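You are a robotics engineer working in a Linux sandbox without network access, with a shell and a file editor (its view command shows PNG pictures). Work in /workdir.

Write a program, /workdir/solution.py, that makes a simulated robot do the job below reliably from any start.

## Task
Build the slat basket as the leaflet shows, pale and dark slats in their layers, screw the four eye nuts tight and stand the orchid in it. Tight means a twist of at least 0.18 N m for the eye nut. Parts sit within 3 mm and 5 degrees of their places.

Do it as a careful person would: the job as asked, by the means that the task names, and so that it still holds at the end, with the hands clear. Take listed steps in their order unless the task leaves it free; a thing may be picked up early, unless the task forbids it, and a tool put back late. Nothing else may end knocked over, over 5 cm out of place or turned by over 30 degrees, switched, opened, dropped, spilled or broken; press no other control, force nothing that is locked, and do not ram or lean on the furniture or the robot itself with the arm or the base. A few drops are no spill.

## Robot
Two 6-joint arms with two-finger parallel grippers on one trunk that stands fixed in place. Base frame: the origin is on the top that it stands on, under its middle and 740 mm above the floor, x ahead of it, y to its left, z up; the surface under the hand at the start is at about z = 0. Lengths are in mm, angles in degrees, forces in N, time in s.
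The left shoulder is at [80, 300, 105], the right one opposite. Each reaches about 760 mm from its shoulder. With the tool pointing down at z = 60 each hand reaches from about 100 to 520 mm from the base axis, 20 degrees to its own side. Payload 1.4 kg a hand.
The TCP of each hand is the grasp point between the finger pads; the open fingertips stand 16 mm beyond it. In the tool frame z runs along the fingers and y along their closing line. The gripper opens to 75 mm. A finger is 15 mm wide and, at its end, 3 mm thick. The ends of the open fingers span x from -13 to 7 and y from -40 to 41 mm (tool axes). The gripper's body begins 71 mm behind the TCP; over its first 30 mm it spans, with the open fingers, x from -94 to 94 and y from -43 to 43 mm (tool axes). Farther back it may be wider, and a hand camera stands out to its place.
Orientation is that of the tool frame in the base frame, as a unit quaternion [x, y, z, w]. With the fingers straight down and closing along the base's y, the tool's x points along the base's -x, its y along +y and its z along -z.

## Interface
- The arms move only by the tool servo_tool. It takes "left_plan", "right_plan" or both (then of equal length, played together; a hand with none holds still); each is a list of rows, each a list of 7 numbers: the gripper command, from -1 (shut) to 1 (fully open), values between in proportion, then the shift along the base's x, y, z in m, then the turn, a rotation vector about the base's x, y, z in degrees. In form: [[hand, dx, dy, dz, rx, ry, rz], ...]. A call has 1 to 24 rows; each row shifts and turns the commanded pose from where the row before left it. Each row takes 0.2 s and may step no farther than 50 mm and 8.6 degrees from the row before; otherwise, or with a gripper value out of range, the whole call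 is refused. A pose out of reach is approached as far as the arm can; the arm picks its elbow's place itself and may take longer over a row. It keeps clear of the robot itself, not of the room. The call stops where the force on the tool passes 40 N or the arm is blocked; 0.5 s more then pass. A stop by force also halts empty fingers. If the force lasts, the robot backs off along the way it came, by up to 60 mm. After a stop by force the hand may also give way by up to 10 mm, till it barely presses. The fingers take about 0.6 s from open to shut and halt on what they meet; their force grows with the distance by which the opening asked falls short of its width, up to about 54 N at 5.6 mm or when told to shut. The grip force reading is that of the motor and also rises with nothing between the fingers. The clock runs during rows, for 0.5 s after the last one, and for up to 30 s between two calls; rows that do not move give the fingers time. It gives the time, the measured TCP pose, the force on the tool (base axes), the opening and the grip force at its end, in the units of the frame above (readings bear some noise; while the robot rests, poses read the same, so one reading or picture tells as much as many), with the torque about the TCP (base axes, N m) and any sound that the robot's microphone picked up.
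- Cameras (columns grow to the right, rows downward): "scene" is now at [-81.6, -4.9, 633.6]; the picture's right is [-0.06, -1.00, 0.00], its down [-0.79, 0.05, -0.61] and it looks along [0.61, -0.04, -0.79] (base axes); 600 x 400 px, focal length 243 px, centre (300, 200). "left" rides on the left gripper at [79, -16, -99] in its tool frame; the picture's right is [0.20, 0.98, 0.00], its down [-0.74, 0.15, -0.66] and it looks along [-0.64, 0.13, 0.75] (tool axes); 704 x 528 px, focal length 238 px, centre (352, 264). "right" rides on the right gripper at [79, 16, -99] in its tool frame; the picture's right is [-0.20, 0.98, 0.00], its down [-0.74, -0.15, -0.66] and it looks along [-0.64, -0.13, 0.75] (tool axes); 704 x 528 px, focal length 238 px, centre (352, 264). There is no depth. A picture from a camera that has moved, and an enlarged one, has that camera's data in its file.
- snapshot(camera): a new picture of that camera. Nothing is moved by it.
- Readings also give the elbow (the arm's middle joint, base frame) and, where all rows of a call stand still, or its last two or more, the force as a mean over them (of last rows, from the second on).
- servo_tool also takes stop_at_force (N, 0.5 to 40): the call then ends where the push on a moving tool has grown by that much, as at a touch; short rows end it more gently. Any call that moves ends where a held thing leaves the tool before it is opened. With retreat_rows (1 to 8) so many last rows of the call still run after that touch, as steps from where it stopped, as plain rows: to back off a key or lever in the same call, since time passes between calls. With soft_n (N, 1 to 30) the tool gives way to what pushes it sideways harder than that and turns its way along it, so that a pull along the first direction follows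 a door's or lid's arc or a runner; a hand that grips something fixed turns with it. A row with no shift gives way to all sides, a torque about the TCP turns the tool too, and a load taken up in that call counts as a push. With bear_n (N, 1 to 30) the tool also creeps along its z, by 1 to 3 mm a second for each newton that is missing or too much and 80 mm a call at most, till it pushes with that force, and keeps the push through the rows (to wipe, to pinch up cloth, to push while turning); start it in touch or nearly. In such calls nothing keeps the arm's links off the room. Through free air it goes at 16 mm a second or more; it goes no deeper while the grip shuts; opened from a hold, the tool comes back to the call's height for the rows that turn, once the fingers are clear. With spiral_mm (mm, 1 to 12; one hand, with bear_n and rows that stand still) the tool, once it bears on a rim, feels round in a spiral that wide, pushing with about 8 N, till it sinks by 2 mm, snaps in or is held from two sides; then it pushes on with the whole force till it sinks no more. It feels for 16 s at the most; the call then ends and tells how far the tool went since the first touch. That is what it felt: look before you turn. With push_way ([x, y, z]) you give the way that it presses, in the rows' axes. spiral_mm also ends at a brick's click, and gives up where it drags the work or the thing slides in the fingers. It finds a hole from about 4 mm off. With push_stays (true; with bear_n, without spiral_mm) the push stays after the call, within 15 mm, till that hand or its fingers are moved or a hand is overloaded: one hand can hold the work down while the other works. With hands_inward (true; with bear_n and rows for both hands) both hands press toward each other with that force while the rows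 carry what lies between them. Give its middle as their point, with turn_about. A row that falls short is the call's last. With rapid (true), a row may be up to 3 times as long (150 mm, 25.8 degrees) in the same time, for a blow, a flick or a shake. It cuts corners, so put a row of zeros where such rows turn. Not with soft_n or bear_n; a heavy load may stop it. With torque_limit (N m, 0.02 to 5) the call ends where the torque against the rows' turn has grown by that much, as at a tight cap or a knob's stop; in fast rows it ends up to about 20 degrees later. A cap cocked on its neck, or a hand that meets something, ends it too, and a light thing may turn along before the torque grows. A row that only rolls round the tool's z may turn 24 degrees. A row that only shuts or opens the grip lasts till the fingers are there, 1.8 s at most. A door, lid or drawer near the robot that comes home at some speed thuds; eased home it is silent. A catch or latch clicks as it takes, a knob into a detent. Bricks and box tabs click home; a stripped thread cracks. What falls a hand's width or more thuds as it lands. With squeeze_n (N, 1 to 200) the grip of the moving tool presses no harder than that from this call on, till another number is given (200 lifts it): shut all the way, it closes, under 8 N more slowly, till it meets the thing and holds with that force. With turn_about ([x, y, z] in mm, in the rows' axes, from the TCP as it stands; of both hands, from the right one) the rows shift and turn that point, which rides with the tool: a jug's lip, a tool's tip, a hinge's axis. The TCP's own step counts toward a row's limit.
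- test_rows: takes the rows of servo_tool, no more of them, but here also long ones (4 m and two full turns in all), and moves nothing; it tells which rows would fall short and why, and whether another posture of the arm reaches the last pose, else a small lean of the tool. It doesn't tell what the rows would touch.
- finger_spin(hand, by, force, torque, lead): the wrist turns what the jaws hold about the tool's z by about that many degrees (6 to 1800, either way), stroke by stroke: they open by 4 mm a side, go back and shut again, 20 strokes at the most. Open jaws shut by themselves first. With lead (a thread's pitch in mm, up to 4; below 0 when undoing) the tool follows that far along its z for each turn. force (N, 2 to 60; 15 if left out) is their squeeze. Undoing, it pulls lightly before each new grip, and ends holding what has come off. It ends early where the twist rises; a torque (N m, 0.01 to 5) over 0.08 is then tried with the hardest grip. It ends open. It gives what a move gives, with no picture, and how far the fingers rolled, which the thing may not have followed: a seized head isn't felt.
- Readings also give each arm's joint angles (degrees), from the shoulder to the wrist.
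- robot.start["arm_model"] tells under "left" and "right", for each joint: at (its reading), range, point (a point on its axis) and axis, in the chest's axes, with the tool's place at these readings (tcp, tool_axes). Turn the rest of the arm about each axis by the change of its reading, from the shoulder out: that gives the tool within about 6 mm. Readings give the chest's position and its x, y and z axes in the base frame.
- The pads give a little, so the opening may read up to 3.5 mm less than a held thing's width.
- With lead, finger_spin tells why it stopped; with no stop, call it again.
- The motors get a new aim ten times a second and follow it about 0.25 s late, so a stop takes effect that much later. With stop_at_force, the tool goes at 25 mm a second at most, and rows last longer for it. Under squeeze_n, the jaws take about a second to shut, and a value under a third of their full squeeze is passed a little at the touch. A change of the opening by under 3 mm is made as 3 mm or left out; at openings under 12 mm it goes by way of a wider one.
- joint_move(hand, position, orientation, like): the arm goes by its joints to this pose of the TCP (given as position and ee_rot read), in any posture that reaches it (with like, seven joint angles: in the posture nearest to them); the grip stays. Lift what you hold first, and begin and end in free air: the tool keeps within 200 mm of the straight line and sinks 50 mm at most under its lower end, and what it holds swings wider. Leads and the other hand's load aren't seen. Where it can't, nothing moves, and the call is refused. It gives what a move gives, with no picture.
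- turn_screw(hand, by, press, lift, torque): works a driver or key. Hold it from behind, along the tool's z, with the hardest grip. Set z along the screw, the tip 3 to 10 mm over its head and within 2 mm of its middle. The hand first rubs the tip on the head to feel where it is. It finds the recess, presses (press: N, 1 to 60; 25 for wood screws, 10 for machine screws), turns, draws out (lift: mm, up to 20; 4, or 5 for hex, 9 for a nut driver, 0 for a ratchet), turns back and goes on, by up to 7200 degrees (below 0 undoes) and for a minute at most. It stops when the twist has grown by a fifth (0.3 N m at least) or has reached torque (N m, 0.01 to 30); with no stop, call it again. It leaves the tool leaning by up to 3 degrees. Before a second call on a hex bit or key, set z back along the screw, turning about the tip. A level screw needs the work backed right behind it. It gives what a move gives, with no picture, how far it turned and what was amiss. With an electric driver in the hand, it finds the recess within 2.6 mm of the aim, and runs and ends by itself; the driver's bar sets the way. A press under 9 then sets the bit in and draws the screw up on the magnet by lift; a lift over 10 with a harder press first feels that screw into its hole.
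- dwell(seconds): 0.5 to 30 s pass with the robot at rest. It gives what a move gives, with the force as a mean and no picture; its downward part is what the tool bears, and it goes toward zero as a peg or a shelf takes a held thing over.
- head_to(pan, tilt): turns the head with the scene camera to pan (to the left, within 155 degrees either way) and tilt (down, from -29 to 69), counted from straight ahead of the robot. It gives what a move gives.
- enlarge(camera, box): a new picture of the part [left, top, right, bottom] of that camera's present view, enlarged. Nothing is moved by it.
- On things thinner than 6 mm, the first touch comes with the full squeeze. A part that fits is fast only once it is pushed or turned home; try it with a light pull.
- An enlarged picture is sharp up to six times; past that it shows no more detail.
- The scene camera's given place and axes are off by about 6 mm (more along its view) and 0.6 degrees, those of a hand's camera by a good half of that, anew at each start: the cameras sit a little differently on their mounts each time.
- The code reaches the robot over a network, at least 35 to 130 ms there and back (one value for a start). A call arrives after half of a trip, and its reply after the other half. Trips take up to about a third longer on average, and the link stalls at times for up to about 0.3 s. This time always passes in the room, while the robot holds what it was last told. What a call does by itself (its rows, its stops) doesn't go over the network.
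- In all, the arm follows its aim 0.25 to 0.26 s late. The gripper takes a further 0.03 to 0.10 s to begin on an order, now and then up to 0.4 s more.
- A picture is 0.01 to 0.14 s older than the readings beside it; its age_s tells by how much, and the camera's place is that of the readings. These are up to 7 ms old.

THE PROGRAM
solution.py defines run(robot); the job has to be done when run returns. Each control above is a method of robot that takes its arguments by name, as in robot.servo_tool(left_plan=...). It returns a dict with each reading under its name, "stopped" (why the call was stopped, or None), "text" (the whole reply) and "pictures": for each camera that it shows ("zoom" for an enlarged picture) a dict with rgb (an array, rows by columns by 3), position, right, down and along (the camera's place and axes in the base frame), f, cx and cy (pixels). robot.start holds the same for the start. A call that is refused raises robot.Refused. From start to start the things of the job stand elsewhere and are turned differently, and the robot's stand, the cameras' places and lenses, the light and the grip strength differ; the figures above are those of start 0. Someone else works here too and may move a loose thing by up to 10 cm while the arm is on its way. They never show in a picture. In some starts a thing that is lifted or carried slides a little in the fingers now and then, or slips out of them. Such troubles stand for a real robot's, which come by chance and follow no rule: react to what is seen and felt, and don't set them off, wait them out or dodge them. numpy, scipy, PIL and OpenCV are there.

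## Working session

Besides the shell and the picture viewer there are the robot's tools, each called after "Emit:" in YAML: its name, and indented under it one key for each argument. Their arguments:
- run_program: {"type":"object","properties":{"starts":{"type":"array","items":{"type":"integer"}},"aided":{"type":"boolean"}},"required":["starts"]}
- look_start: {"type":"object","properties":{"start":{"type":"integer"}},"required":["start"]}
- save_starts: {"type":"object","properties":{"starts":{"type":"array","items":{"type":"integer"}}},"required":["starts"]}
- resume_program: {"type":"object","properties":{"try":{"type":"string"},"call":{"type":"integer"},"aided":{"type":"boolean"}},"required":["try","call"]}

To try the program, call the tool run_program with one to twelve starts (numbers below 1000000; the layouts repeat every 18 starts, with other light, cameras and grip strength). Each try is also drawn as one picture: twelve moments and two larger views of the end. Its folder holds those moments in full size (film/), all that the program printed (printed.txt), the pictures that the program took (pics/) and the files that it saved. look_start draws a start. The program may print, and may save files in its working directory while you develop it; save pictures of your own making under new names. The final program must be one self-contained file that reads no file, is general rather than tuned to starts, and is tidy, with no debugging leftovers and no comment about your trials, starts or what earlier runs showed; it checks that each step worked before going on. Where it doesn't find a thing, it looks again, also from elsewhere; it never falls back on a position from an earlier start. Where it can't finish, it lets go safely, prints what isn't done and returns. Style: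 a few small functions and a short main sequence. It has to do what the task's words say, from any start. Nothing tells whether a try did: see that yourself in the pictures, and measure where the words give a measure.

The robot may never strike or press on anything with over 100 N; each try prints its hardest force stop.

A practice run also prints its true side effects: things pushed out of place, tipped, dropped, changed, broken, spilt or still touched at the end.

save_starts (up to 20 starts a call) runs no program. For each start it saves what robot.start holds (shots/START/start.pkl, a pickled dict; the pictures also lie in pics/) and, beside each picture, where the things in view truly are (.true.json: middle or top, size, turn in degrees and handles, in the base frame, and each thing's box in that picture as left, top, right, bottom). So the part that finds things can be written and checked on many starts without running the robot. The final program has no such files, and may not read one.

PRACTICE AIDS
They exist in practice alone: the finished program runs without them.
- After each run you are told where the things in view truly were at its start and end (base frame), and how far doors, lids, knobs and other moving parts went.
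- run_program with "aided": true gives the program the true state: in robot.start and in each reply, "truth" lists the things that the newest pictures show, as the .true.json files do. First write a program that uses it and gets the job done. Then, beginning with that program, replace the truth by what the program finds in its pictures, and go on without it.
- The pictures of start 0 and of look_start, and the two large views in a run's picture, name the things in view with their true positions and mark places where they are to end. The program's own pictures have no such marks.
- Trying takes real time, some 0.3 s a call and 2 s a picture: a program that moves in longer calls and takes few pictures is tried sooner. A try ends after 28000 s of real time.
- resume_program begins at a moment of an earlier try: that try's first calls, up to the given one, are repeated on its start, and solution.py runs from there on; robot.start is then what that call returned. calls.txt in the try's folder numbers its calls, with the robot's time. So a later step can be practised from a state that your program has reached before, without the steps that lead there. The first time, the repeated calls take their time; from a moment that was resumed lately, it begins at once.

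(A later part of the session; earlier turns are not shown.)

```bash
cd /workdir/dev && cat src/50_site.py src/60_survey.py
```

```text
# ---------------------------------------------------------------- the bench and what is on it

CELL, MAP_CORNER, MAP_SIZE = 4.0, np.array([-160.0, -1000.0]), (270, 500)
MAP = np.dstack([*np.meshgrid(*(c + CELL * np.arange(n) for c, n in zip(MAP_CORNER, MAP_SIZE)), indexing="ij"),
                 np.zeros(MAP_SIZE)])
WALL_WAYS = circle(1, 0, 120)[np.r_[-37:-22, -7:8], :2]  # the walls stand behind the bench and to its right
LEAFLET_LEAN = 0.4
PARKED = np.array([0, -15, 94, 81, 90, 0]) * DEG
HEAD_POST = (shift(-80, 0, 300), np.array([0, 0, 300.0]), 55.0)


def solid(T, box, radius=0.0):
    """An obstacle: a box in the frame T, with its corners rounded."""
    return T @ shift(*box[:3]), np.maximum(np.array(box[3:6]) - radius, 0), radius


def distances(solids, P):
    """The distance from each point to the nearest of the solids."""
    frames, halves, radii = (np.array(column) for column in zip(*solids))
    out = np.abs((P - frames[:, None, :3, 3]) @ frames[:, :3, :3]) - halves[:, None]
    return (np.linalg.norm(np.maximum(out, 0), axis=-1) + np.minimum(out.max(-1), 0) - radii[:, None]).min(0)


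def large_parts(mask, least, width):
    """The mask without what is narrower than so many cells, and without its parts under this area (mm^2)."""
    disc = cv2.getStructuringElement(cv2.MORPH_ELLIPSE, (width, width))
    _, labels, stats, _ = cv2.connectedComponentsWithStats(cv2.morphologyEx(mask.astype(np.uint8), cv2.MORPH_OPEN, disc))
    return (labels > 0) & (stats[labels, cv2.CC_STAT_AREA] * CELL ** 2 > least)


def signed_distance(mask):
    outside, inside = (cv2.distanceTransform(m.astype(np.uint8), cv2.DIST_L2, 5) for m in (~mask, mask))
    return CELL * (np.minimum(outside, 250) - inside - 0.5)


class Site:
    """The arms, the jig with what is built in it, the loose things and the fixed obstacles."""

    def __init__(self, robot):
        self.arms = [Arm(robot, hand) for hand in SIDE]
        self.calibration = Calibration(self.arms)
        self.things, self.built = [], []
        self.seen, self.bare = np.zeros((2, *MAP_SIZE))
        self.bench, self.room = np.zeros(MAP_SIZE, bool), np.full((2, *MAP_SIZE), 999.0, np.float32)
        self.feet = np.any([(np.abs(MAP - foot)[..., :2] < [85, 130]).all(-1) for foot in FOOT.values()], 0)
        self.walls = np.full(len(WALL_WAYS), 9999.0)
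        self.dice = np.random.default_rng(0)

    @property
    def jig(self):
        return self.calibration.jig

    @property
    def builder(self):
        """The arm that is nearer to the jig."""
        return min(self.arms, key=lambda arm: np.linalg.norm(arm.foot - self.jig[:3, 3]))

    def other(self, arm):
        return self.arms[arm is self.arms[0]]

    def unused(self, kind):
        return STOCK[kind] - sum(used is kind for used, _ in self.built)

    def jig_boxes(self):
        """The jig, the basket's base and the slats laid so far, in the jig's frame."""
        laid = [np.r_[T[:3, 3], np.abs(T[:3, :3]) @ SLAT[3:], kind.tone] for kind, T in self.built if kind.tone in SLATS]
        return np.vstack([JIG_BOXES, *laid])

    def jig_edges(self, view, X):
        return outline(view, X, self.jig_boxes(), THREADS)

    def basket_edges(self, view, X):
        return outline(view, X, self.jig_boxes(), THREADS, first=BASE_BOXES_FROM)

    def jig_solids(self):
        rods = [solid(self.jig, [x, y, z / 2, 3, 3, z / 2], 3) for x, y, z in RODS]
        others = [solid(self.jig @ T, kind.box) for kind, T in self.built if kind.tone not in SLATS]
        return [solid(self.jig, box) for box in self.jig_boxes()] + rods + others

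    def arm_balls(self, arm, q=None):
        places, _, T = arm.chain(arm.joints() if q is None else q)
        hand = balls(apply(T, [[-35, 0, -90], [-20, 0, -25], [60, 0, -100], [-44, 0, -150]]), 68)
        return np.r_[link_balls(places), hand, balls([arm.foot - [0, 0, 55]], 75)]

    def obstacles(self, arm, but=None, parked=False):
        """All that an arm has to keep clear of, with the other arm as it stands or as it will be parked."""
        other, out = self.other(arm), [HEAD_POST, solid(shift(*arm.foot), [-20, 0, -95, 0, 0, 0], 55)]
        out += [(shift(*b[:3]), np.zeros(3), b[3]) for b in self.arm_balls(other, PARKED if parked else None)]
        out += [solid(t.pose, t.kind.box, 30 * (t.kind is ORCHID)) for t in self.things if t is not but]
        return out + (self.jig_solids() if self.jig is not None else [])

    def on_bench(self, P):
        return pixels(np.uint8(self.bench), (P[:, :2] - MAP_CORNER)[None, :, ::-1] / CELL).all()

    def room_at(self, P):
        """The distance from points to the walls, to the leaflet (which leans back) and to other tall things."""
        gaps = [(self.walls - P[:, :2] @ WALL_WAYS.T).min(1)]
        for room, lean in zip(self.room, (LEAFLET_LEAN, 0)):
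            gaps.append(pixels(room, (P[:, :2] - P[:, 2:] * [lean, 0] - MAP_CORNER)[None, :, ::-1] / CELL)[0])
        return np.min(gaps, 0)

    def clearance(self, arm, q, opening, solids, load=None):
        """The least distance from the arm at these joint angles, with a load (kind, pose in hand), to anything."""
        places, _, T = arm.chain(q)
        hand, links = hand_balls(arm.hand, opening), link_balls(places)[3:]
        own = np.r_[np.c_[apply(T, hand[:, :3]), hand[:, 3]], links]
        over_table = 3 + 4 * (own[:, 2] - own[:, 3]).min()
        if load:
            own = np.r_[own, balls(apply(T @ load[1], load[0].skin), 0)]
        middle = apply(T, [-20, 0, -50])
        near = [s for s in solids if np.linalg.norm(s[0][:3, 3] - middle) < 190 + np.linalg.norm(s[1]) + s[2]]
        to_solids = min((distances(near or solids[:1], own[:, :3]) - own[:, 3]).min(),
                        (distances(solids, links[:, :3]) - links[:, 3]).min())
        return min(over_table, to_solids, (self.room_at(own[:, :3]) - own[:, 3]).min())

    def hide_robot(self, view, arm):
        for ball in self.arm_balls(self.other(arm)):
            if apply(inv(view.pose), ball[:3])[2] > 70:
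                view.hide(corners(np.r_[ball[:3], np.full(3, 0.8 * ball[3])]))
        for each in self.arms:
            view.hide(corners(np.r_[each.foot[:2], 0, 55, 118, 4]))

    def hide_jig(self, view):
        for T, half, radius in self.jig_solids():
            view.hide(apply(T, corners(np.r_[0, 0, 0, half + radius])), 2)

    def chart(self, lens, bare):
        """Note where a picture shows the bench bare, and with that how far off the walls are at the least."""
        uv = lens.spots(MAP)
        shown = lens.shows(uv) & (np.linalg.norm(MAP - lens.pose[:3, 3], axis=-1) < 2.8 * lens.pose[2, 3])
        self.seen += shown
        self.bare += shown & (pixels(bare, uv) > 0)
        self.bench = large_parts(self.bare > 0.3 * self.seen, 9000, 5)
        self.walls = (MAP[self.bench | self.feet][:, :2] @ WALL_WAYS.T).max(0)

    def chart_tall_things(self):
        """What hides the bench from nearly all sides is tall, and the largest such thing is the leaflet."""
        hull = cv2.convexHull(np.argwhere(self.bench)[:, ::-1].astype(np.int32))
        self.bench = (cv2.fillConvexPoly(np.zeros(MAP_SIZE, np.uint8), hull, 1) > 0) & ~self.feet
        tall = large_parts(self.bench & (MAP[..., 0] > 150) & (self.bare < 0.3 * self.seen), 900, 7)
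        leaflet = large_parts(tall, 30000, 1)
        self.room = np.array([signed_distance(leaflet), signed_distance(tall & ~leaflet)])


# ---------------------------------------------------------------- getting about

def posture(arm, azimuth, lift, tilt):
    """Joint angles that hold the hand as high as it goes with this lean of the upper arm and tilt of the tool."""
    return DEG * np.array([-SIDE[arm.hand] * azimuth, lift, 99 - tilt - lift, 81, 90, 0])


def azimuth_of(arm, point):
    return np.arctan2(*(point - arm.foot)[1::-1]) / DEG


def check_route(site, arm, stations, solids, ends):
    """Close waypoints along the stations and their clearances, or None where the way gets too tight."""
    legs = [np.linspace(a, b, int(np.abs((b - a) * [450, 450, 450, 280, 220, 130]).max() / 14) + 2)[1:]
            for a, b in zip(stations, stations[1:])]
    waypoints, gaps = np.concatenate(legs), {}
    for k in site.dice.permutation(len(waypoints)):
        gaps[k] = site.clearance(arm, waypoints[k], arm.value("width"), solids, arm.held)
        T = arm.fk(waypoints[k])
        if gaps[k] < min(22, *(gap - 1.5 + 0.12 * apart(T, end) for gap, end in ends)):
            return None
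    return waypoints, np.array([gaps[k] for k in range(len(waypoints))])


def detours(site, arm, start, goal):
    """Lists of stations from start to goal, roughly the shortest first."""
    def raised(q, share):
        return q + share * np.r_[0, (posture(arm, 0, -10, 22) - q)[1:4], 0, 0]

    yield [start, goal]
    for a, b in sorted(grid(*2 * [(0, 0.15, 0.3, 0.6, 1)]).tolist(), key=sum)[1:]:
        yield [start, raised(start, a), raised(goal, b), goal]
    for _ in range(150):
        a, b = (raised(q, site.dice.uniform(0, 0.4)) + site.dice.normal(0, 7 * DEG, 6) for q in (start, goal))
        if min(arm.leeway(a), arm.leeway(b)) > 1:
            yield [start, a, raised(a, 0.8), raised(b, 0.8), b, goal]


def travel(site, arm, goal):
    """Take the arm to these joint angles, clear of everything and the slower the nearer things are."""
    start, solids = arm.joints(), site.obstacles(arm)
    ends = [(site.clearance(arm, q, arm.value("width"), solids, arm.held), arm.fk(q)) for q in (start, goal)]
    for stations in detours(site, arm, start, goal):
        route = check_route(site, arm, stations, solids, ends)
        if route:
            gaps = np.pad(route[1], 3, "edge")
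            return arm.follow(route[0], np.clip([0.6 * gaps[k:k + 7].min() for k in range(len(route[0]))], 6, 36))
    raise Mishap(f"no clear way was found for the {arm.hand} arm")


def park(site, arm):
    if np.abs(arm.joints() - PARKED).max() > 4 * DEG:
        travel(site, arm, PARKED)


# ---------------------------------------------------------------- looking round

JIG_HULL = np.r_[corners(JIG_BOXES[0]), RODS]


def rise(site, arm):
    """Leave the start pose upward and back, before anything is known of the bench."""
    azimuth = azimuth_of(arm, arm.chain(arm.joints())[0][4])
    arm.straight(shift(z=20) @ arm.where())
    for goal in (posture(arm, azimuth, 10, 22), posture(arm, azimuth, -15, 20), PARKED):
        arm.follow(np.linspace(arm.joints(), goal, 8)[1:], 25)


def board_guesses(view):
    """Poses of the jig from the large wooden patches of a view, allowing for a camera that is some degrees off."""
    uv = view.spots(MAP)
    shown = view.shows(uv) & (np.linalg.norm(MAP - view.pose[:3, 3], axis=-1) < 2.8 * view.pose[2, 3])
    wood = cv2.blur((shown * (view.tone(PALE, uv) + view.tone(DARK, uv))).astype(np.float32), (5, 5)) > 0.6
    patches = cv2.morphologyEx(wood.astype(np.uint8), cv2.MORPH_OPEN, cv2.getStructuringElement(cv2.MORPH_ELLIPSE, (19, 19)))
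    for contour in cv2.findContours(patches, cv2.RETR_EXTERNAL, cv2.CHAIN_APPROX_SIMPLE)[0]:
        middle, size, angle = cv2.minAreaRect(MAP[contour[:, 0, 1], contour[:, 0, 0], :2].astype(np.float32))
        if 140 < min(size) and max(size) < 360:
            for quarter, turn, far in grid((0, 90), (-6, 0, 6), (0.9, 1, 1.1)):
                X = inv(view.pose) @ level(*middle, 0, ((angle + quarter + 90) % 180 - 90 + turn) * DEG)
                yield view.pose @ pose(X[:3, :3], far * X[:3, 3])


def find_jig(site, arm):
    """Look round till the jig shows, and take the arm's first bearing from it."""
    for azimuth, lift, tilt in ((25, -5, 22), (50, 5, 26), (5, -5, 22), (35, 12, 32), (65, 5, 26), (25, -15, 14)):
        travel(site, arm, posture(arm, -SIDE[arm.hand] * azimuth, lift, tilt))
        view = arm.look()
        site.hide_robot(view, arm)
        guesses = [slide(view, guess, site.jig_edges, 14) for guess in board_guesses(view)]
        if not guesses:
            continue
        fit = best_fit(view, guesses, site.jig_edges, spread(20, 6), (8, 8, 5, 4, 2))
        say("find_jig", arm.hand, azimuth, fit.share, fit.count, fit.pose[:3, 3])  #DBG
        if fit.share > 0.5:
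            if site.jig is not None and np.cos(heading(fit.pose) - heading(site.jig)) < 0:
                fit.pose = fit.pose @ level(0, 0, 0, np.pi)
            view = arm.look(apply(fit.pose, JIG_HULL))
            fit = Fit(view, fit.pose, site.jig_edges, spread(10, 4), (6, 4, 3, 2))
            if fit.share > 0.55:
                return site.calibration.add(arm, fit, rounds=5)
    raise Mishap(f"the {arm.hand} hand's camera did not find the jig")


def calibration_postures(site, arm, count):
    """Postures that differ widely, stay near the shoulder and well above the bench, and show the jig."""
    solids, options = site.obstacles(arm), []
    marks = apply(site.jig, grid(*2 * [(-100, -50, 0, 50, 100)], [10]))
    for _ in range(1500):
        swing, r, z, yaw, tilt, lean = site.dice.uniform([-8, 200, 190, -80, 5, -25], [75, 370, 300, 80, 45, 25])
        T = level(*arm.foot[:2], 0, -SIDE[arm.hand] * swing * DEG) @ pose(pointing(yaw, tilt, lean), (r, 0, z))
        q = arm.ik(T)
        if len(options) < 90 and arm.leeway(q) > 3 and q[1] > -18 * DEG:
            lens = arm.lens(T, OPEN)
            if lens.shows(lens.spots(marks), 25).mean() > 0.7 and site.clearance(arm, q, OPEN, solids) > 45:
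                options.append(q)
    chosen = [arm.joints()]
    for _ in range(count if options else 0):
        chosen.append(max(options, key=lambda q: min(np.linalg.norm((q - c) * [2.5, 2, 2, 2, 1.5, 1]) for c in chosen)))
    return chosen[1:]


def calibrate(site, arm):
    """Learn the arm's errors from views of the jig, and its camera's place from the fingertips."""
    box, tip_pictures, good = arm.zoom_box(pose(), fingertips(arm), 36), [], 0
    for q in calibration_postures(site, arm, 11):
        travel(site, arm, q)
        tip_pictures.append(arm.shoot(box))
        view = arm.look(apply(site.jig, JIG_HULL), 35 if good < 5 else 12)
        guess = slide(view, site.jig, site.jig_edges, 40 if good < 5 else 16)
        fit = Fit(view, guess, site.jig_edges, spread(10, 4), (12, 10, 8, 5, 3, 2))
        say("  cal", arm.hand, round(fit.share, 2), fit.count, twist(inv(site.jig) @ fit.pose) / [1, 1, 1, DEG, DEG, DEG])  #DBG
        if fit.share > 0.55:
            site.calibration.add(arm, fit, rounds=3)
            good += 1
    if good < 4:
        raise Mishap(f"the {arm.hand} hand's camera saw too little of the jig")
    learn_fingertips(arm, tip_pictures)
    for _ in range(3):
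        site.calibration.improve()


def sweep(site, arm, stagger):
    """Views of the bench from near and from high postures, swinging only as far as it is known to be clear."""
    h, w = arm.picture["rgb"].shape[:2]
    far_part = np.array([[0.24 * w, 0.06 * h], [0.76 * w, 0.58 * h]])
    outward = SIDE[arm.hand] * np.array([0, 25, 50, 75, 100, -25, -50, -72]) + stagger
    park(site, site.other(arm))
    for k, azimuth in enumerate(outward):
        for lift, tilt, part in ((-15, 13, None), (8, 30, far_part))[k % 2 * (k < 5):]:
            q = posture(arm, azimuth, lift, tilt)
            if k == 0 or site.clearance(arm, q, OPEN, site.obstacles(arm)) > 20:
                travel(site, arm, q)
                view = arm.look(None if part is None else arm.lens(arm.where(), OPEN).ground(part, 0), 0)
                site.hide_robot(view, arm)
                site.hide_jig(view)
                yield view


def merged(things):
    """The things without those that clash with one that was seen better."""
    kept = []
    for thing in sorted(things, key=lambda t: -t.score):
        if not any(other.clashes(thing) or thing.clashes(other) for other in kept):
            kept.append(thing)
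    return kept


def take_stock(site, views):
    """List the loose things that these views show, and chart the bench."""
    found, charts = [], []
    for view in views:
        found += [thing for kind in STOCK if site.unused(kind) for thing in sightings(view, kind, view.pose[:2, 3], 700)]
        charts.append((view.lens(), np.uint8(cv2.blur(view.like[..., TABLE], (4, 4)) > 0.8)))
        site.chart(*charts[-1])
        DEV.keep("survey", [view])  #DBG
    found = merged([t for t in found if (site.walls - WALL_WAYS @ t.pose[:2, 3]).min() > 0])
    site.things = [t for kind in STOCK for t in [t for t in found if t.kind is kind][:site.unused(kind)]]
    site.seen[:] = site.bare[:] = 0
    for lens, bare in charts:
        for thing in site.things:
            lens.hide(apply(thing.pose, corners(thing.kind.box)), 8)
        site.chart(lens, bare)
    site.chart_tall_things()


def survey(site, stagger=0):
    """Look over the whole bench with both hands."""
    take_stock(site, (view for arm in site.arms for view in sweep(site, arm, stagger)))
```

```bash
cd /workdir/dev && cat src/70_handling.py src/80_basket.py; for f in devlib.py mk.py go.py ed.py m1.py off.py nutlib.txt mont.py; do echo "#### $f"; cat $f; done
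```

```text
# ---------------------------------------------------------------- grips and where to use them

FLIP = level(0, 0, 0, np.pi)


class Grip:
    """A way to hold a thing: the tool's pose in the thing's frame, the jaws' openings and what speaks against it.

    With a lean, the tool comes rolled a little about the thing, which squares up as the jaws shut.
    askew is the pose, off the one it settles in, in which the thing is let go."""

    def __init__(self, tool, opening, width, cost, lean=0.0, askew=pose()):
        self.tool, self.opening, self.width, self.cost, self.askew = tool, opening, width, cost, askew
        self.coming = shift(z=abs(lean) * DEG * opening / 2) @ pose(rx(lean * DEG)) @ tool


def pinching(point, yaw, tilt):
    """The tool's pose with the fingertips' lowest edge at this point."""
    R = pointing(yaw, tilt)
    return pose(R, point - R @ [FINGER[0, 2 if tilt > 0 else 1], 0, TIP])


def slat_grips():
    for along, tilt, lean, (height, opening, cost) in itertools.product(
            (0, -20, 20, -40, 40, -58, 58, -72, 76), (0, 8, 14, 20, 26, 32, 40), (0, -7, 7, -14, 14),
            ((-3.5, 36, 0), (-3.5, 28, 0.7), (2.5, 28, 3.5))):
        cost += (along / 40) ** 2 + abs(tilt - 20) / 15 + abs(lean) / 4
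        yield Grip(pinching((along, 0, height), 0, tilt), opening, 17.2, cost, lean)


def righting_grips():
    """Across the ring of a lying nut, tilted so far that tilting as far the other way stands it nearly upright."""
    for tilt, back, (opening, cost) in itertools.product((45, 40), (45, 40), ((46, 0), (38, 1))):
        for way in (1, -1):
            tool = inv(NUT.rest) @ level(0, 0, 0, (way < 0) * np.pi) @ pinching((way, 0, 1.0), 0, way * tilt)
            side, left_over = np.sign(tool[1, 2]), (102 - tilt - back) * DEG
            rim = shift(0, side * COLLAR, NUT_FOOT)
            yield Grip(tool, opening, 27.0, cost + (90 - tilt - back) / 4, askew=rim @ pose(rx(-side * left_over)) @ inv(rim))


def cheapest_first(grips):
    return sorted(grips, key=lambda grip: grip.cost)


SLAT_GRIPS, RIGHTING_GRIPS = cheapest_first(slat_grips()), cheapest_first(righting_grips())
GRIPS = {SLATS[PALE]: SLAT_GRIPS, SLATS[DARK]: SLAT_GRIPS, NUT: RIGHTING_GRIPS}


def strain(slack, ample, least):
    """A cost that grows as a margin shrinks from ample to the least that will do."""
    return np.inf if slack < least else 3 * max((ample - slack) / (ample - least), 0) ** 2


class Spot:
    """Where a thing lies or is to go. The hand comes in from rise above; the thing may be let go drop above it."""

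    def __init__(self, T, thing=None, rise=40.0, slant=0.6, drop=0, cost=0.0):
        self.pose, self.thing, self.rise, self.slant, self.drop, self.cost = T, thing, rise, slant, drop, cost
        self.known, self.solids = {}, {}

    def ways(self, site, arm, grip):
        for turn in (pose(), FLIP):
            T = self.pose @ turn @ (grip.coming if self.thing else grip.askew @ grip.tool)
            top = shift(*self.rise * unit(AXES[2] - self.slant * T[:3, 2])) @ T
            cost = self.cost + strain(min(arm.leeway(arm.ik(T)), arm.leeway(arm.ik(top))), 14, 2)
            for drop in range(0, self.drop + 1, 5) if cost < np.inf else ():
                if arm not in self.solids:
                    self.solids[arm] = site.obstacles(arm, self.thing, parked=True)
                gap = site.clearance(arm, arm.ik(shift(z=drop) @ T), grip.opening, self.solids[arm])
                yield cost + drop / 10 + strain(gap, 8, 1.5), turn, top, shift(z=drop) @ T

    def way(self, site, arm, grip):
        """The best way in with this grip: its cost, the thing's turn, and the tool's poses at its top and its end."""
        if (arm, grip) not in self.known:
            self.known[arm, grip] = min(self.ways(site, arm, grip), key=lambda way: way[0], default=(np.inf,))
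        return self.known[arm, grip]


class Move:
    def __init__(self, arm, grip, source, target, cost):
        self.arm, self.grip, self.source, self.target, self.cost = arm, grip, source, target, cost


def best_move(site, kind, sources, targets, limit):
    """The cheapest way under this limit to take a thing from one of the sources to one of the targets, if any."""
    best = None
    for grip, arm, source, target in itertools.product(GRIPS[kind], site.arms, sources, targets):
        cost = grip.cost
        if cost >= limit:
            break
        for spot in (source, target) if len(sources) < len(targets) else (target, source):
            if cost + spot.cost < limit and np.linalg.norm(spot.pose[:2, 3] - arm.foot[:2]) < 720:
                cost += spot.way(site, arm, grip)[0]
            else:
                cost = np.inf
        if cost < limit:
            best, limit = Move(arm, grip, source, target, cost), cost - 0.3
    return best


def free_spots(site, kind, rest, but, yaws):
    """Clear places on the bench for a thing in this pose of rest, those first that the builder reaches best."""
    arm, solids, spots = site.builder, site.obstacles(site.builder, but, parked=True), []
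    for azimuth, radius, yaw in grid(range(-90, 91, 8), range(220, 441, 30), yaws):
        T = level(*arm.foot[:2], 0, azimuth * DEG) @ level(radius, 0, 0, yaw * DEG) @ rest
        skin = apply(T, kind.skin[::3])
        gap = min(distances(solids, skin).min(), site.room_at(skin).min() - 40)
        if gap > 14 and skin[:, 0].min() > 70 and site.on_bench(skin):
            spots.append(Spot(T, cost=abs(radius - 320) / 100 + abs(yaw) / 60 + strain(gap, 35, 14) / 2))
    return sorted(spots, key=lambda spot: spot.cost)


def plan(site, kind, targets):
    """The next move that brings a thing of this kind to a target, or else to a spot from where that can be done."""
    things = sorted((t for t in site.things if t.kind is kind), key=lambda t: apart(t.pose, shift(*site.builder.foot)))
    sources = [Spot(t.pose, t, cost=k / 10 + 1.5 * t.failures) for k, t in enumerate(things)]
    ideal = best_move(site, kind, [Anywhere()], targets, 14)
    if not sources or not ideal:
        raise Mishap(f"no {kind.name} was found" if ideal else f"the {kind.name}'s place is out of reach")
    direct = best_move(site, kind, sources, targets, ideal.cost + 2.5)
    if direct:
        return direct
    spots = free_spots(site, kind, kind.rest, None, (0, -30, 30, -60, 60))
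    for _ in range(12):
        relay = best_move(site, kind, sources, spots, 14)
        if not relay:
            break
        onward = Spot(relay.target.pose, Thing(kind, relay.target.pose))
        if best_move(site, kind, [onward], targets, ideal.cost + 2.2):
            return relay
        spots = [spot for spot in spots if spot is not relay.target]
    move = best_move(site, kind, sources, targets, 16) or relay
    if not move:
        raise Mishap(f"no {kind.name} can be gripped")
    return move


class Anywhere(Spot):
    def __init__(self):
        super().__init__(shift(300))

    def way(self, site, arm, grip):
        return (0.0,)


# ---------------------------------------------------------------- picking up and putting down

def refresh(site, view, centre):
    """Bring the list of loose things up to date from a close view of the bench round this centre."""
    found = [thing for kind in STOCK if site.unused(kind) for thing in sightings(view, kind, centre, 170)]
    for old in site.things:
        uv = view.spots(apply(old.pose @ inv(old.kind.rest), old.kind.inside))
        same = [t for t in found if t.kind is old.kind and apart(t.pose, old.pose) < 22]
        for thing in same:
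            thing.failures, thing.score = old.failures, max(thing.score, old.score)
        if not same and np.mean(view.shows(uv) * (view.tone(TABLE, uv) > 0.6)) < 0.6:
            found.append(old)
    found = merged(found)
    site.things = [t for kind in STOCK for t in [t for t in found if t.kind is kind][:site.unused(kind)]]


def confirm(site, move):
    """Look at the thing from just above. Tells whether the move still holds, and sets it to what was seen."""
    arm, old = move.arm, move.source.thing
    park(site, site.other(arm))
    if arm.opening < OPEN:
        arm.set_jaws(OPEN)
    travel(site, arm, arm.ik(move.source.way(site, arm, move.grip)[2]))
    view = arm.look()
    site.hide_jig(view)
    refresh(site, view, old.pose[:2, 3])
    for thing in site.things:
        if thing is not old and thing.kind is old.kind and apart(thing.pose, old.pose) < 22:
            move.source = Spot(thing.kind.closely(view, thing.pose), thing, move.source.rise)
            way = move.source.way(site, arm, move.grip)
            say(" confirm", thing.score, move.source.pose[:3, 3] - old.pose[:3, 3], move.source.pose[2, 3], way[0])  #DBG
            return way[0] < np.inf and apart(way[2], arm.where()) < 25 and turned(way[2], arm.where()) < 25 * DEG
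    old.failures += 1
    return False


def measure_held(arm, prior):
    """Find how the held thing sits in the hand."""
    kind, seat = arm.held
    T = arm.where()
    fit = Fit(arm.look(apply(T @ seat, corners(kind.box)), 25), T @ seat, kind.edges, prior, (16, 12, 8, 5, 3))
    say(" held", round(fit.share, 2), fit.count, twist(inv(T @ seat) @ fit.pose) / [1, 1, 1, DEG, DEG, DEG])  #DBG
    if fit.share > 0.4:
        arm.held = kind, inv(T) @ fit.pose


def pick_up(site, move):
    arm, grip, thing = move.arm, move.grip, move.source.thing
    _, turn, top, T = move.source.way(site, arm, grip)
    arm.set_jaws(grip.opening)
    arm.arrive(between(top, T, 0.55), 1.5, tries=3)
    arm.settle(T, 4.0, 1.8)
    off = arm.where()[:3, 3] - T[:3, 3]
    width = arm.set_jaws(0.0) if np.linalg.norm(off) < 4 else 0.0
    say(" pick", arm.hand, off, width)  #DBG
    if abs(width - grip.width) > 2.5:
        thing.failures += 1
        arm.set_jaws(grip.opening)
        arm.straight(top, 6.0)
        raise Mishap(f"the {thing.kind.name} was not gripped")
    site.things.remove(thing)
    arm.held = thing.kind, inv(grip.tool)
    arm.follow([arm.ik(shift(z=8) @ T), arm.ik(top)], [3, 7])
    if thing.kind.tone in SLATS:
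        measure_held(arm, spread([4, 0.5, 2.5], [1, 2, 1]))


def put_down(site, move):
    arm, (kind, seat) = move.arm, move.arm.held
    _, turn, top, _ = move.target.way(site, arm, move.grip)
    T = move.target.pose @ turn @ move.grip.askew @ inv(seat)
    travel(site, arm, arm.ik(top))
    arm.arrive(between(top, T, 0.6), 1.5, tries=2)
    arm.settle(T, 3.0, 1.8)
    arm.held = None
    arm.set_jaws(move.grip.opening)
    site.things.append(Thing(kind, move.target.pose))
    arm.straight(top, 7.0)


def fetch(site, kind, targets):
    """Get a thing of this kind into a hand, in a grip that suits one of the targets; gives that move."""
    for _ in range(12):
        move = plan(site, kind, targets)
        say("move", kind.name, move.arm.hand, move.cost, move.source.pose[:2, 3], move.target.pose[:3, 3], twist(move.grip.tool)[[0, 2]], 180 - turned(pose(), move.grip.tool) / DEG)  #DBG
        if confirm(site, move):
            pick_up(site, move)
            if move.target in targets:
                return move
            put_down(site, move)
    raise Mishap(f"no {kind.name} could be fetched")


# ---------------------------------------------------------------- the slats

LAYERS = (PALE, PALE, DARK, DARK, PALE, PALE, DARK)
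HOLES = grid((-ROD_PLACE, ROD_PLACE), [0], [-SLAT[5]])
SEARCH = np.r_[np.zeros((2, 2)), circle(2.5, 0, 6)[:, :2], circle(4.5, 0, 8)[:, :2]]


def slat_places():
    """The slats' kinds and poses in the jig's frame, from the bottom up."""
    for layer, tone in enumerate(LAYERS):
        for side in (1, -1):
            yield SLATS[tone], level(0, 0, FLOOR_TOP + PITCH_OF_LAYERS * (layer - 0.5), -layer % 2 * np.pi / 2) @ shift(y=-side * ROD_PLACE)


def sight_basket(site, arm):
    """Where the basket stands for this arm in its present posture; it has some play in the jig."""
    view = arm.look()
    site.hide_robot(view, arm)
    if arm.held:
        view.hide(apply(arm.where() @ arm.held[1], corners(arm.held[0].box)), 3)
    jig = Fit(view, site.jig, site.jig_edges, spread(4, 1.5), (6, 4, 3, 2))
    basket = Fit(view, jig.pose, site.basket_edges, spread([1.5, 1.5, 0.3], [0.1, 0.1, 0.6]), (4, 3, 2))
    say(" sight", jig.share, jig.count, twist(inv(site.jig) @ jig.pose) / [1, 1, 1, DEG, DEG, DEG], basket.share, basket.count, twist(inv(jig.pose) @ basket.pose) / [1, 1, 1, DEG, DEG, DEG])  #DBG
    return site.jig if jig.share < 0.5 else jig.pose if basket.share < 0.5 else basket.pose


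def thread_slat(site, arm, place):
    """Bring the held slat's holes onto the rods. Gives the tool's pose for the slat in its place."""
    def tool(height):
        return basket @ shift(z=height + SLAT[5] - place[2, 3]) @ place @ inv(arm.held[1])

    holes, basket = apply(arm.held[1], HOLES), sight_basket(site, arm)
    arm.arrive(tool(ROD_TOP + 6), 2.0, holes, 2)
    for aside in SEARCH:
        basket = sight_basket(site, arm) @ shift(*aside)
        arm.arrive(tool(ROD_TOP + 5), 1.0, holes, 5)
        arm.straight(tool(ROD_TOP - 14), 1.5)
        lag = arm.where()[2, 3] - tool(ROD_TOP - 14)[2, 3]
        say(" probe", aside, lag, arm.value("contact_force"), (apply(arm.where(), holes) - apply(tool(ROD_TOP - 14), holes)).ravel())  #DBG
        if lag < 7.5:
            return tool(place[2, 3] - SLAT[5])
        arm.straight(tool(ROD_TOP + 9), 4.0)
    raise Mishap("a slat would not go onto the rods")


def lay_slat(site, kind, place):
    spot = Spot(site.jig @ place, rise=ROD_TOP + SLAT[5] + 16 - place[2, 3], slant=0, drop=30)
    move = fetch(site, kind, [spot])
    arm = move.arm
    _, turn, top, end = spot.way(site, arm, move.grip)
    drop = end[2, 3] - (spot.pose @ turn @ move.grip.tool)[2, 3]
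    travel(site, arm, arm.ik(top))
    seated = shift(z=drop) @ thread_slat(site, arm, place @ turn)
    if seated[2, 3] < arm.where()[2, 3]:
        arm.straight(seated, 5.0, stop_at_force=20)
    say(" down", drop, arm.where()[:3, 3] - seated[:3, 3], arm.value("contact_force"))  #DBG
    arm.held = None
    arm.set_jaws(move.grip.opening)
    site.built.append((kind, place))
    arm.straight(shift(z=top[2, 3] - seated[2, 3]) @ seated, 8.0)
    sight_basket(site, arm)
#### devlib.py


import pickle, time as _time, os, traceback
np.set_printoptions(precision=2, suppress=True, linewidth=200)
class Dev:
    """development recorder"""
    n = 0; pics = 0; t = 0.0; f = None
    def wrap(self, robot):
        self._r = robot; self.start = robot.start; self.Refused = robot.Refused
        self.f = open('log.pkl', 'wb'); self.put('start', {}, robot.start); self.out = open('say.txt', 'w'); self.t0 = _time.time()
        return self
    def put(self, name, kw, r):
        d = {k: v for k, v in r.items() if k != 'pictures'}
        d['pictures'] = {c: {k: v for k, v in p.items() if k != 'rgb'} for c, p in r.get('pictures', {}).items()}
        self.t = r.get('time', self.t)
        if self.f: pickle.dump((self.n, name, kw, d), self.f); self.f.flush()
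    def view(self, arm, view):
        view.n = self.n
        self.put('note:view', dict(hand=arm.hand, pose=view.pose, tool=arm.where(), tint=arm.tint, width=float(arm.value('width')), margin=arm.mask_margin), {})
    def note(self, name, **kw): self.put('note:' + name, kw, {})
    def tips(self, arm, bright, found):
        im = np.repeat(np.clip(bright, 0, 255)[..., None], 3, 2).astype(np.uint8)
        for p in found: cv2.circle(im, tuple(np.round(p).astype(int).tolist()), 2, (0, 0, 255), -1)
        cv2.imwrite(f'tips_{arm.hand}.jpg', im)
    def keep(self, name, views): self.note(name, ns=[v.n for v in views], hidden=[np.packbits(v.hidden) for v in views])
    def save(self, site, tag):
        def thing(t): return (t.kind.name, t.pose, t.score, t.failures)
        d = {k: v for k, v in site.__dict__.items() if k not in ('arms', 'calibration', 'things', 'built', 'dice')}
        d['things'] = [thing(t) for t in site.things]; d['built'] = [(k.name, T) for k, T in site.built]
        d['arms'] = [{k: (v if k != 'held' or v is None else (v[0].name, v[1])) for k, v in a.__dict__.items() if k != 'robot'} for a in site.arms]
        for a in d['arms']: a['reply'] = {k: v for k, v in a['reply'].items() if k != 'pictures'}; a['picture'] = dict(a['picture'], rgb=a['picture']['rgb'].shape)
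        d['jig'] = site.jig; d['sights'] = [(a.hand, *r) for a, *r in site.calibration.sights]
        import gzip; pickle.dump(d, gzip.open(f'state_{tag}_{self.n}.pkl', 'wb', 1)); say('saved', tag, self.n)
    def load(self, robot, path):
        import gzip; d = pickle.load(gzip.open(path, 'rb')); kinds = {k.name: k for k in (*SLATS.values(), NUT, ORCHID)}
        site = Site.__new__(Site); site.arms = []
        for a in d.pop('arms'):
            arm = Arm.__new__(Arm); arm.__dict__.update(a); arm.robot = robot; arm.picture['rgb'] = np.zeros(arm.picture['rgb'], np.uint8); site.arms.append(arm)
            if arm.held: arm.held = (kinds[arm.held[0]], arm.held[1])
        by = {a.hand: a for a in site.arms}
        site.calibration = Calibration(site.arms); site.calibration.jig = d.pop('jig'); site.calibration.sights = [(by[h], *r) for h, *r in d.pop('sights')]
        site.things = []
        for k, T, s, f in d.pop('things'): site.things.append(Thing(kinds[k], T, s)); site.things[-1].failures = f
        site.built = [(kinds[k], T) for k, T in d.pop('built')]; site.dice = np.random.default_rng(1); site.__dict__.update(d)
        return site
    def __getattr__(self, name):
        if name.startswith('_') or name == 'out': raise AttributeError(name)
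        fn = getattr(self._r, name)
        def call(**kw):
            self.n += 1
            r = fn(**kw); self.put(name, kw, r); return r
        return call
DEV = Dev()
def say(*a):
    s = ' '.join(str(round(float(x), 2)) if isinstance(x, (float, np.floating)) else str(x) for x in a)
    if hasattr(DEV, 'out'): print(f'[{DEV.n} {DEV.t:.0f}s {_time.time() - DEV.t0:.0f}r]', s, file=DEV.out, flush=True)
    else: print(s)
#### mk.py
"""mk.py [main.py | --final | --lib]: build solution.py"""
import sys,glob,re,os
here=os.path.dirname(os.path.abspath(__file__))
def source(with_main=True):
    return ''.join(open(f).read() for f in sorted(glob.glob(here+'/src/*.py')) if with_main or 'main' not in f)
def lib(): return source(False)+open(here+'/devlib.py').read()
if __name__=='__main__':
    a=sys.argv[1] if len(sys.argv)>1 else ''
    if a=='--final': s=''.join(l for l in source().splitlines(True) if not l.rstrip().endswith('#DBG'))
    else: s=source()+open(here+'/devlib.py').read()+(open(a).read() if a else '')
    compile(s,'solution.py','exec');open('/workdir/solution.py','w').write(s);print(len(s.splitlines()),'lines')
#### go.py
"""go.py STATE CALL < body : dev build that resumes from a saved state"""
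import sys,glob,textwrap,mk,os
st=glob.glob(sys.argv[1]);assert len(st)==1,st;st=os.path.abspath(st[0]);n=int(sys.argv[2]) if len(sys.argv)>2 else int(st.split('_')[-1][:-4])
s=mk.source()+open(mk.here+'/devlib.py').read()+f'''
def run(robot):
    robot = DEV.wrap(robot); DEV.n = {n}; site = DEV.load(robot, {st!r}); L, R = site.arms
    try:
{textwrap.indent(sys.stdin.read(),8*' ')}
    except Exception:
        say(traceback.format_exc()); print(traceback.format_exc()[-400:])
'''
compile(s,'solution.py','exec');open('/workdir/solution.py','w').write(s);print('resume at',n)
#### ed.py
def sub(f,a,b):
    f='/workdir/dev/'+f; s=open(f).read(); assert s.count(a)==1,(f,a,s.count(a)); open(f,'w').write(s.replace(a,b))
def span(f,a,b,new):
    "replace from the start of a to the start of b (or the end)"
    f='/workdir/dev/'+f; s=open(f).read(); assert s.count(a)==1,(f,a,s.count(a)); i=s.index(a); j=s.index(b,i+1) if b else len(s); open(f,'w').write(s[:i]+new+s[j:])
#### m1.py
def run(robot):
    robot = DEV.wrap(robot); site = Site(robot)
    try:
        for arm in site.arms: rise(site, arm)
        for arm in site.arms:
            park(site, site.other(arm)); find_jig(site, arm); calibrate(site, arm)
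        for arm in site.arms: say(arm.hand, arm.errors)
        say(site.jig[:2, 3], heading(site.jig) / DEG)
        survey(site)
        for arm in site.arms: park(site, arm)
        DEV.save(site, 'survey')
        print([sum(t.kind is k for t in site.things) for k in (*SLATS.values(), NUT, ORCHID)])
    except Exception:
        say(traceback.format_exc()); print(traceback.format_exc()[-300:])
#### off.py
"""offline helpers"""
import sys; sys.path.insert(0,'/workdir/dev')
import mk, glob, json, time
from PIL import Image
exec(mk.lib())
from data import log, pics
from mont import mont
def R(run): return run if '_' in str(run) else os.path.basename(glob.glob(f'/workdir/runs/{int(run):03d}_*')[0])
def state(run,tag):
    fs=sorted(glob.glob(f'/workdir/runs/{run}/state_{tag}_*.pkl'),key=lambda f:int(f.split('_')[-1][:-4]))
    return DEV.load(None,fs[-1])
def each_view(run,ns=None):
    L=log(run);notes={n:kw for n,name,kw,r in L if name=='note:view'}
    for n,c,z,p,r in pics(run):
        if n in notes and (ns is None or n in ns):
            k=notes[n];p['rgb']=np.array(Image.open(p['file']).convert('RGB'));v=View(p,k['pose'],k['tint']);v.n=n;v.tool=k['tool'];v.hand=k['hand'];v.width=k['width']
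            for hull in hand_hulls(k['width']): v.hide(apply(k['tool'],hull),k['margin'])
            yield v
def views(run,ns=None): return {v.n:v for v in each_view(run,ns)}
def survey_views(run):
    K=[kw for n,name,kw,r in log(run) if name in ('note:views','note:survey')];H={n:h for k in K for n,h in zip(k['ns'],k['hidden'])}
    for v in each_view(run,H):
        v.hidden=np.unpackbits(H[v.n]).reshape(v.hidden.shape);yield v
def truth(i):
    T={}
    for f in glob.glob(f'/workdir/shots/{i%18}/pics/*.true.json'):
        for t in json.load(open(f))['things']: T[(t['name'],tuple(t['centre']))]=t
    return list(T.values())
def overlay(v,items=(),s=1,gamma=.75,hid=True):
    im=cv2.resize((255*(v.rgb/255)**gamma).astype(np.uint8),None,fx=s,fy=s,interpolation=cv2.INTER_CUBIC)
    if hid: cv2.drawContours(im,cv2.findContours(cv2.resize(v.hidden,None,fx=s,fy=s),cv2.RETR_LIST,cv2.CHAIN_APPROX_NONE)[0],-1,(0,200,255),1)
    for T,edges in items:
        X=inv(v.pose)@T;rims=edges(v,X)[0]
        for u,w in v.project(apply(X,rims[:,0])): cv2.circle(im,(int(((u+.5)*s-.5)*8),int(((w+.5)*s-.5)*8)),7,(255,0,255),-1,cv2.LINE_AA,3)
    return im
def mapimg(site,s=2):
    im=np.zeros(MAP_SIZE+(3,),np.uint8);im[site.seen>0]=(130,130,130);im[site.bare>0]=(100,120,100);im[site.bare>.3*site.seen]=(70,110,80);im[site.room[0]<0]=(200,60,60);im[site.room[1]<0]=(230,130,60)
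    out=(site.walls-MAP[...,:2]@WALL_WAYS.T).min(-1)<0;im[out]=im[out]//2+np.array([0,0,100],np.uint8)
    im=cv2.resize(im,None,fx=s,fy=s,interpolation=cv2.INTER_NEAREST)
    col={'pale slat':(255,255,0),'dark slat':(255,120,0),'eye nut':(0,255,255),'orchid':(255,0,255)}
    def box(T,b,c): cv2.polylines(im,[cv2.convexHull((((apply(T,corners(b))[:,:2]-MAP_CORNER)/CELL+.5)*s)[:,::-1].astype(np.int32))],True,c,1)
    for t in site.things: box(t.pose,t.kind.box,col[t.kind.name])
    box(site.jig,JIG_BOXES[0],(255,255,255))
    return np.ascontiguousarray(im[::-1,::-1])
def compare(site,i):
    out=[]
    for t in truth(i):
        c=[x for x in site.things if x.kind.name in t['name']]
        if not c: out.append(('MISS',t['name']));continue
        x=min(c,key=lambda x:np.linalg.norm(apply(x.pose,x.kind.box[:3])[:2]-t['centre'][:2]));out.append(np.linalg.norm(apply(x.pose,x.kind.box[:3])[:2]-t['centre'][:2]).round(1).item())
    return out
def drawnut(v,T,s=1,im=None):
    im=overlay(v,s=s) if im is None else im;ring=circle(1,0,48)[:,[0,2,1]]
    for P in (ring*14,ring*8,circle(9,-15,40),circle(9,-25,40)):
        cv2.polylines(im,[((v.spots(apply(T,P))+.5)*s*8-4).astype(np.int32)],True,(255,0,255),1,cv2.LINE_AA,3)
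    return im
#### nutlib.txt
arm = R; g = inv(arm.held[1]); basket = site.basket
rod = apply(basket, RODS[0]); az = azimuth_of(arm, rod)
def nut_at(z, yaw, dx=0, dy=0): return level(rod[0] + dx, rod[1] + dy, rod[2] + z - NUT_FOOT, (az + yaw) * DEG)
def tell(tag):
    N = arm.where() @ inv(g); say(tag, apply(N, [0, 0, NUT_FOOT]) - rod, (heading(N) / DEG - az + 180) % 360 - 180, N[:2, 2] / DEG, arm.value('contact_force'), arm.value('ft_torque'), float(arm.value('width')), arm.reply.get('sound'), arm.reply['stopped'])
def pic(): return arm.look(apply(nut_at(-10, 45), corners(NUT.box)), 10)
def arc(z, a, b, step=8, **kw): return arm.play([arm.motor_joints(arm.ik(nut_at(z, y) @ g)) for y in np.linspace(a, b, int(np.ceil(abs(a - b) / step)) + 1)[1:]], **kw)
#### mont.py
import sys
from PIL import Image
def mont(fs,out,cols=2,scale=1.0):
    ims=[Image.open(f) if isinstance(f,str) else Image.fromarray(f) for f in fs]
    w=int(max(i.width for i in ims)*scale);h=int(max(i.height for i in ims)*scale)
    im=Image.new('RGB',(w*cols,h*((len(ims)+cols-1)//cols)))
    for k,i in enumerate(ims): im.paste(i.resize((int(i.width*scale),int(i.height*scale)),Image.LANCZOS),((k%cols)*w,(k//cols)*h))
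    im.save(out)
if __name__=='__main__':
    mont(sys.argv[4:],sys.argv[1],int(sys.argv[2]),float(sys.argv[3]))
```

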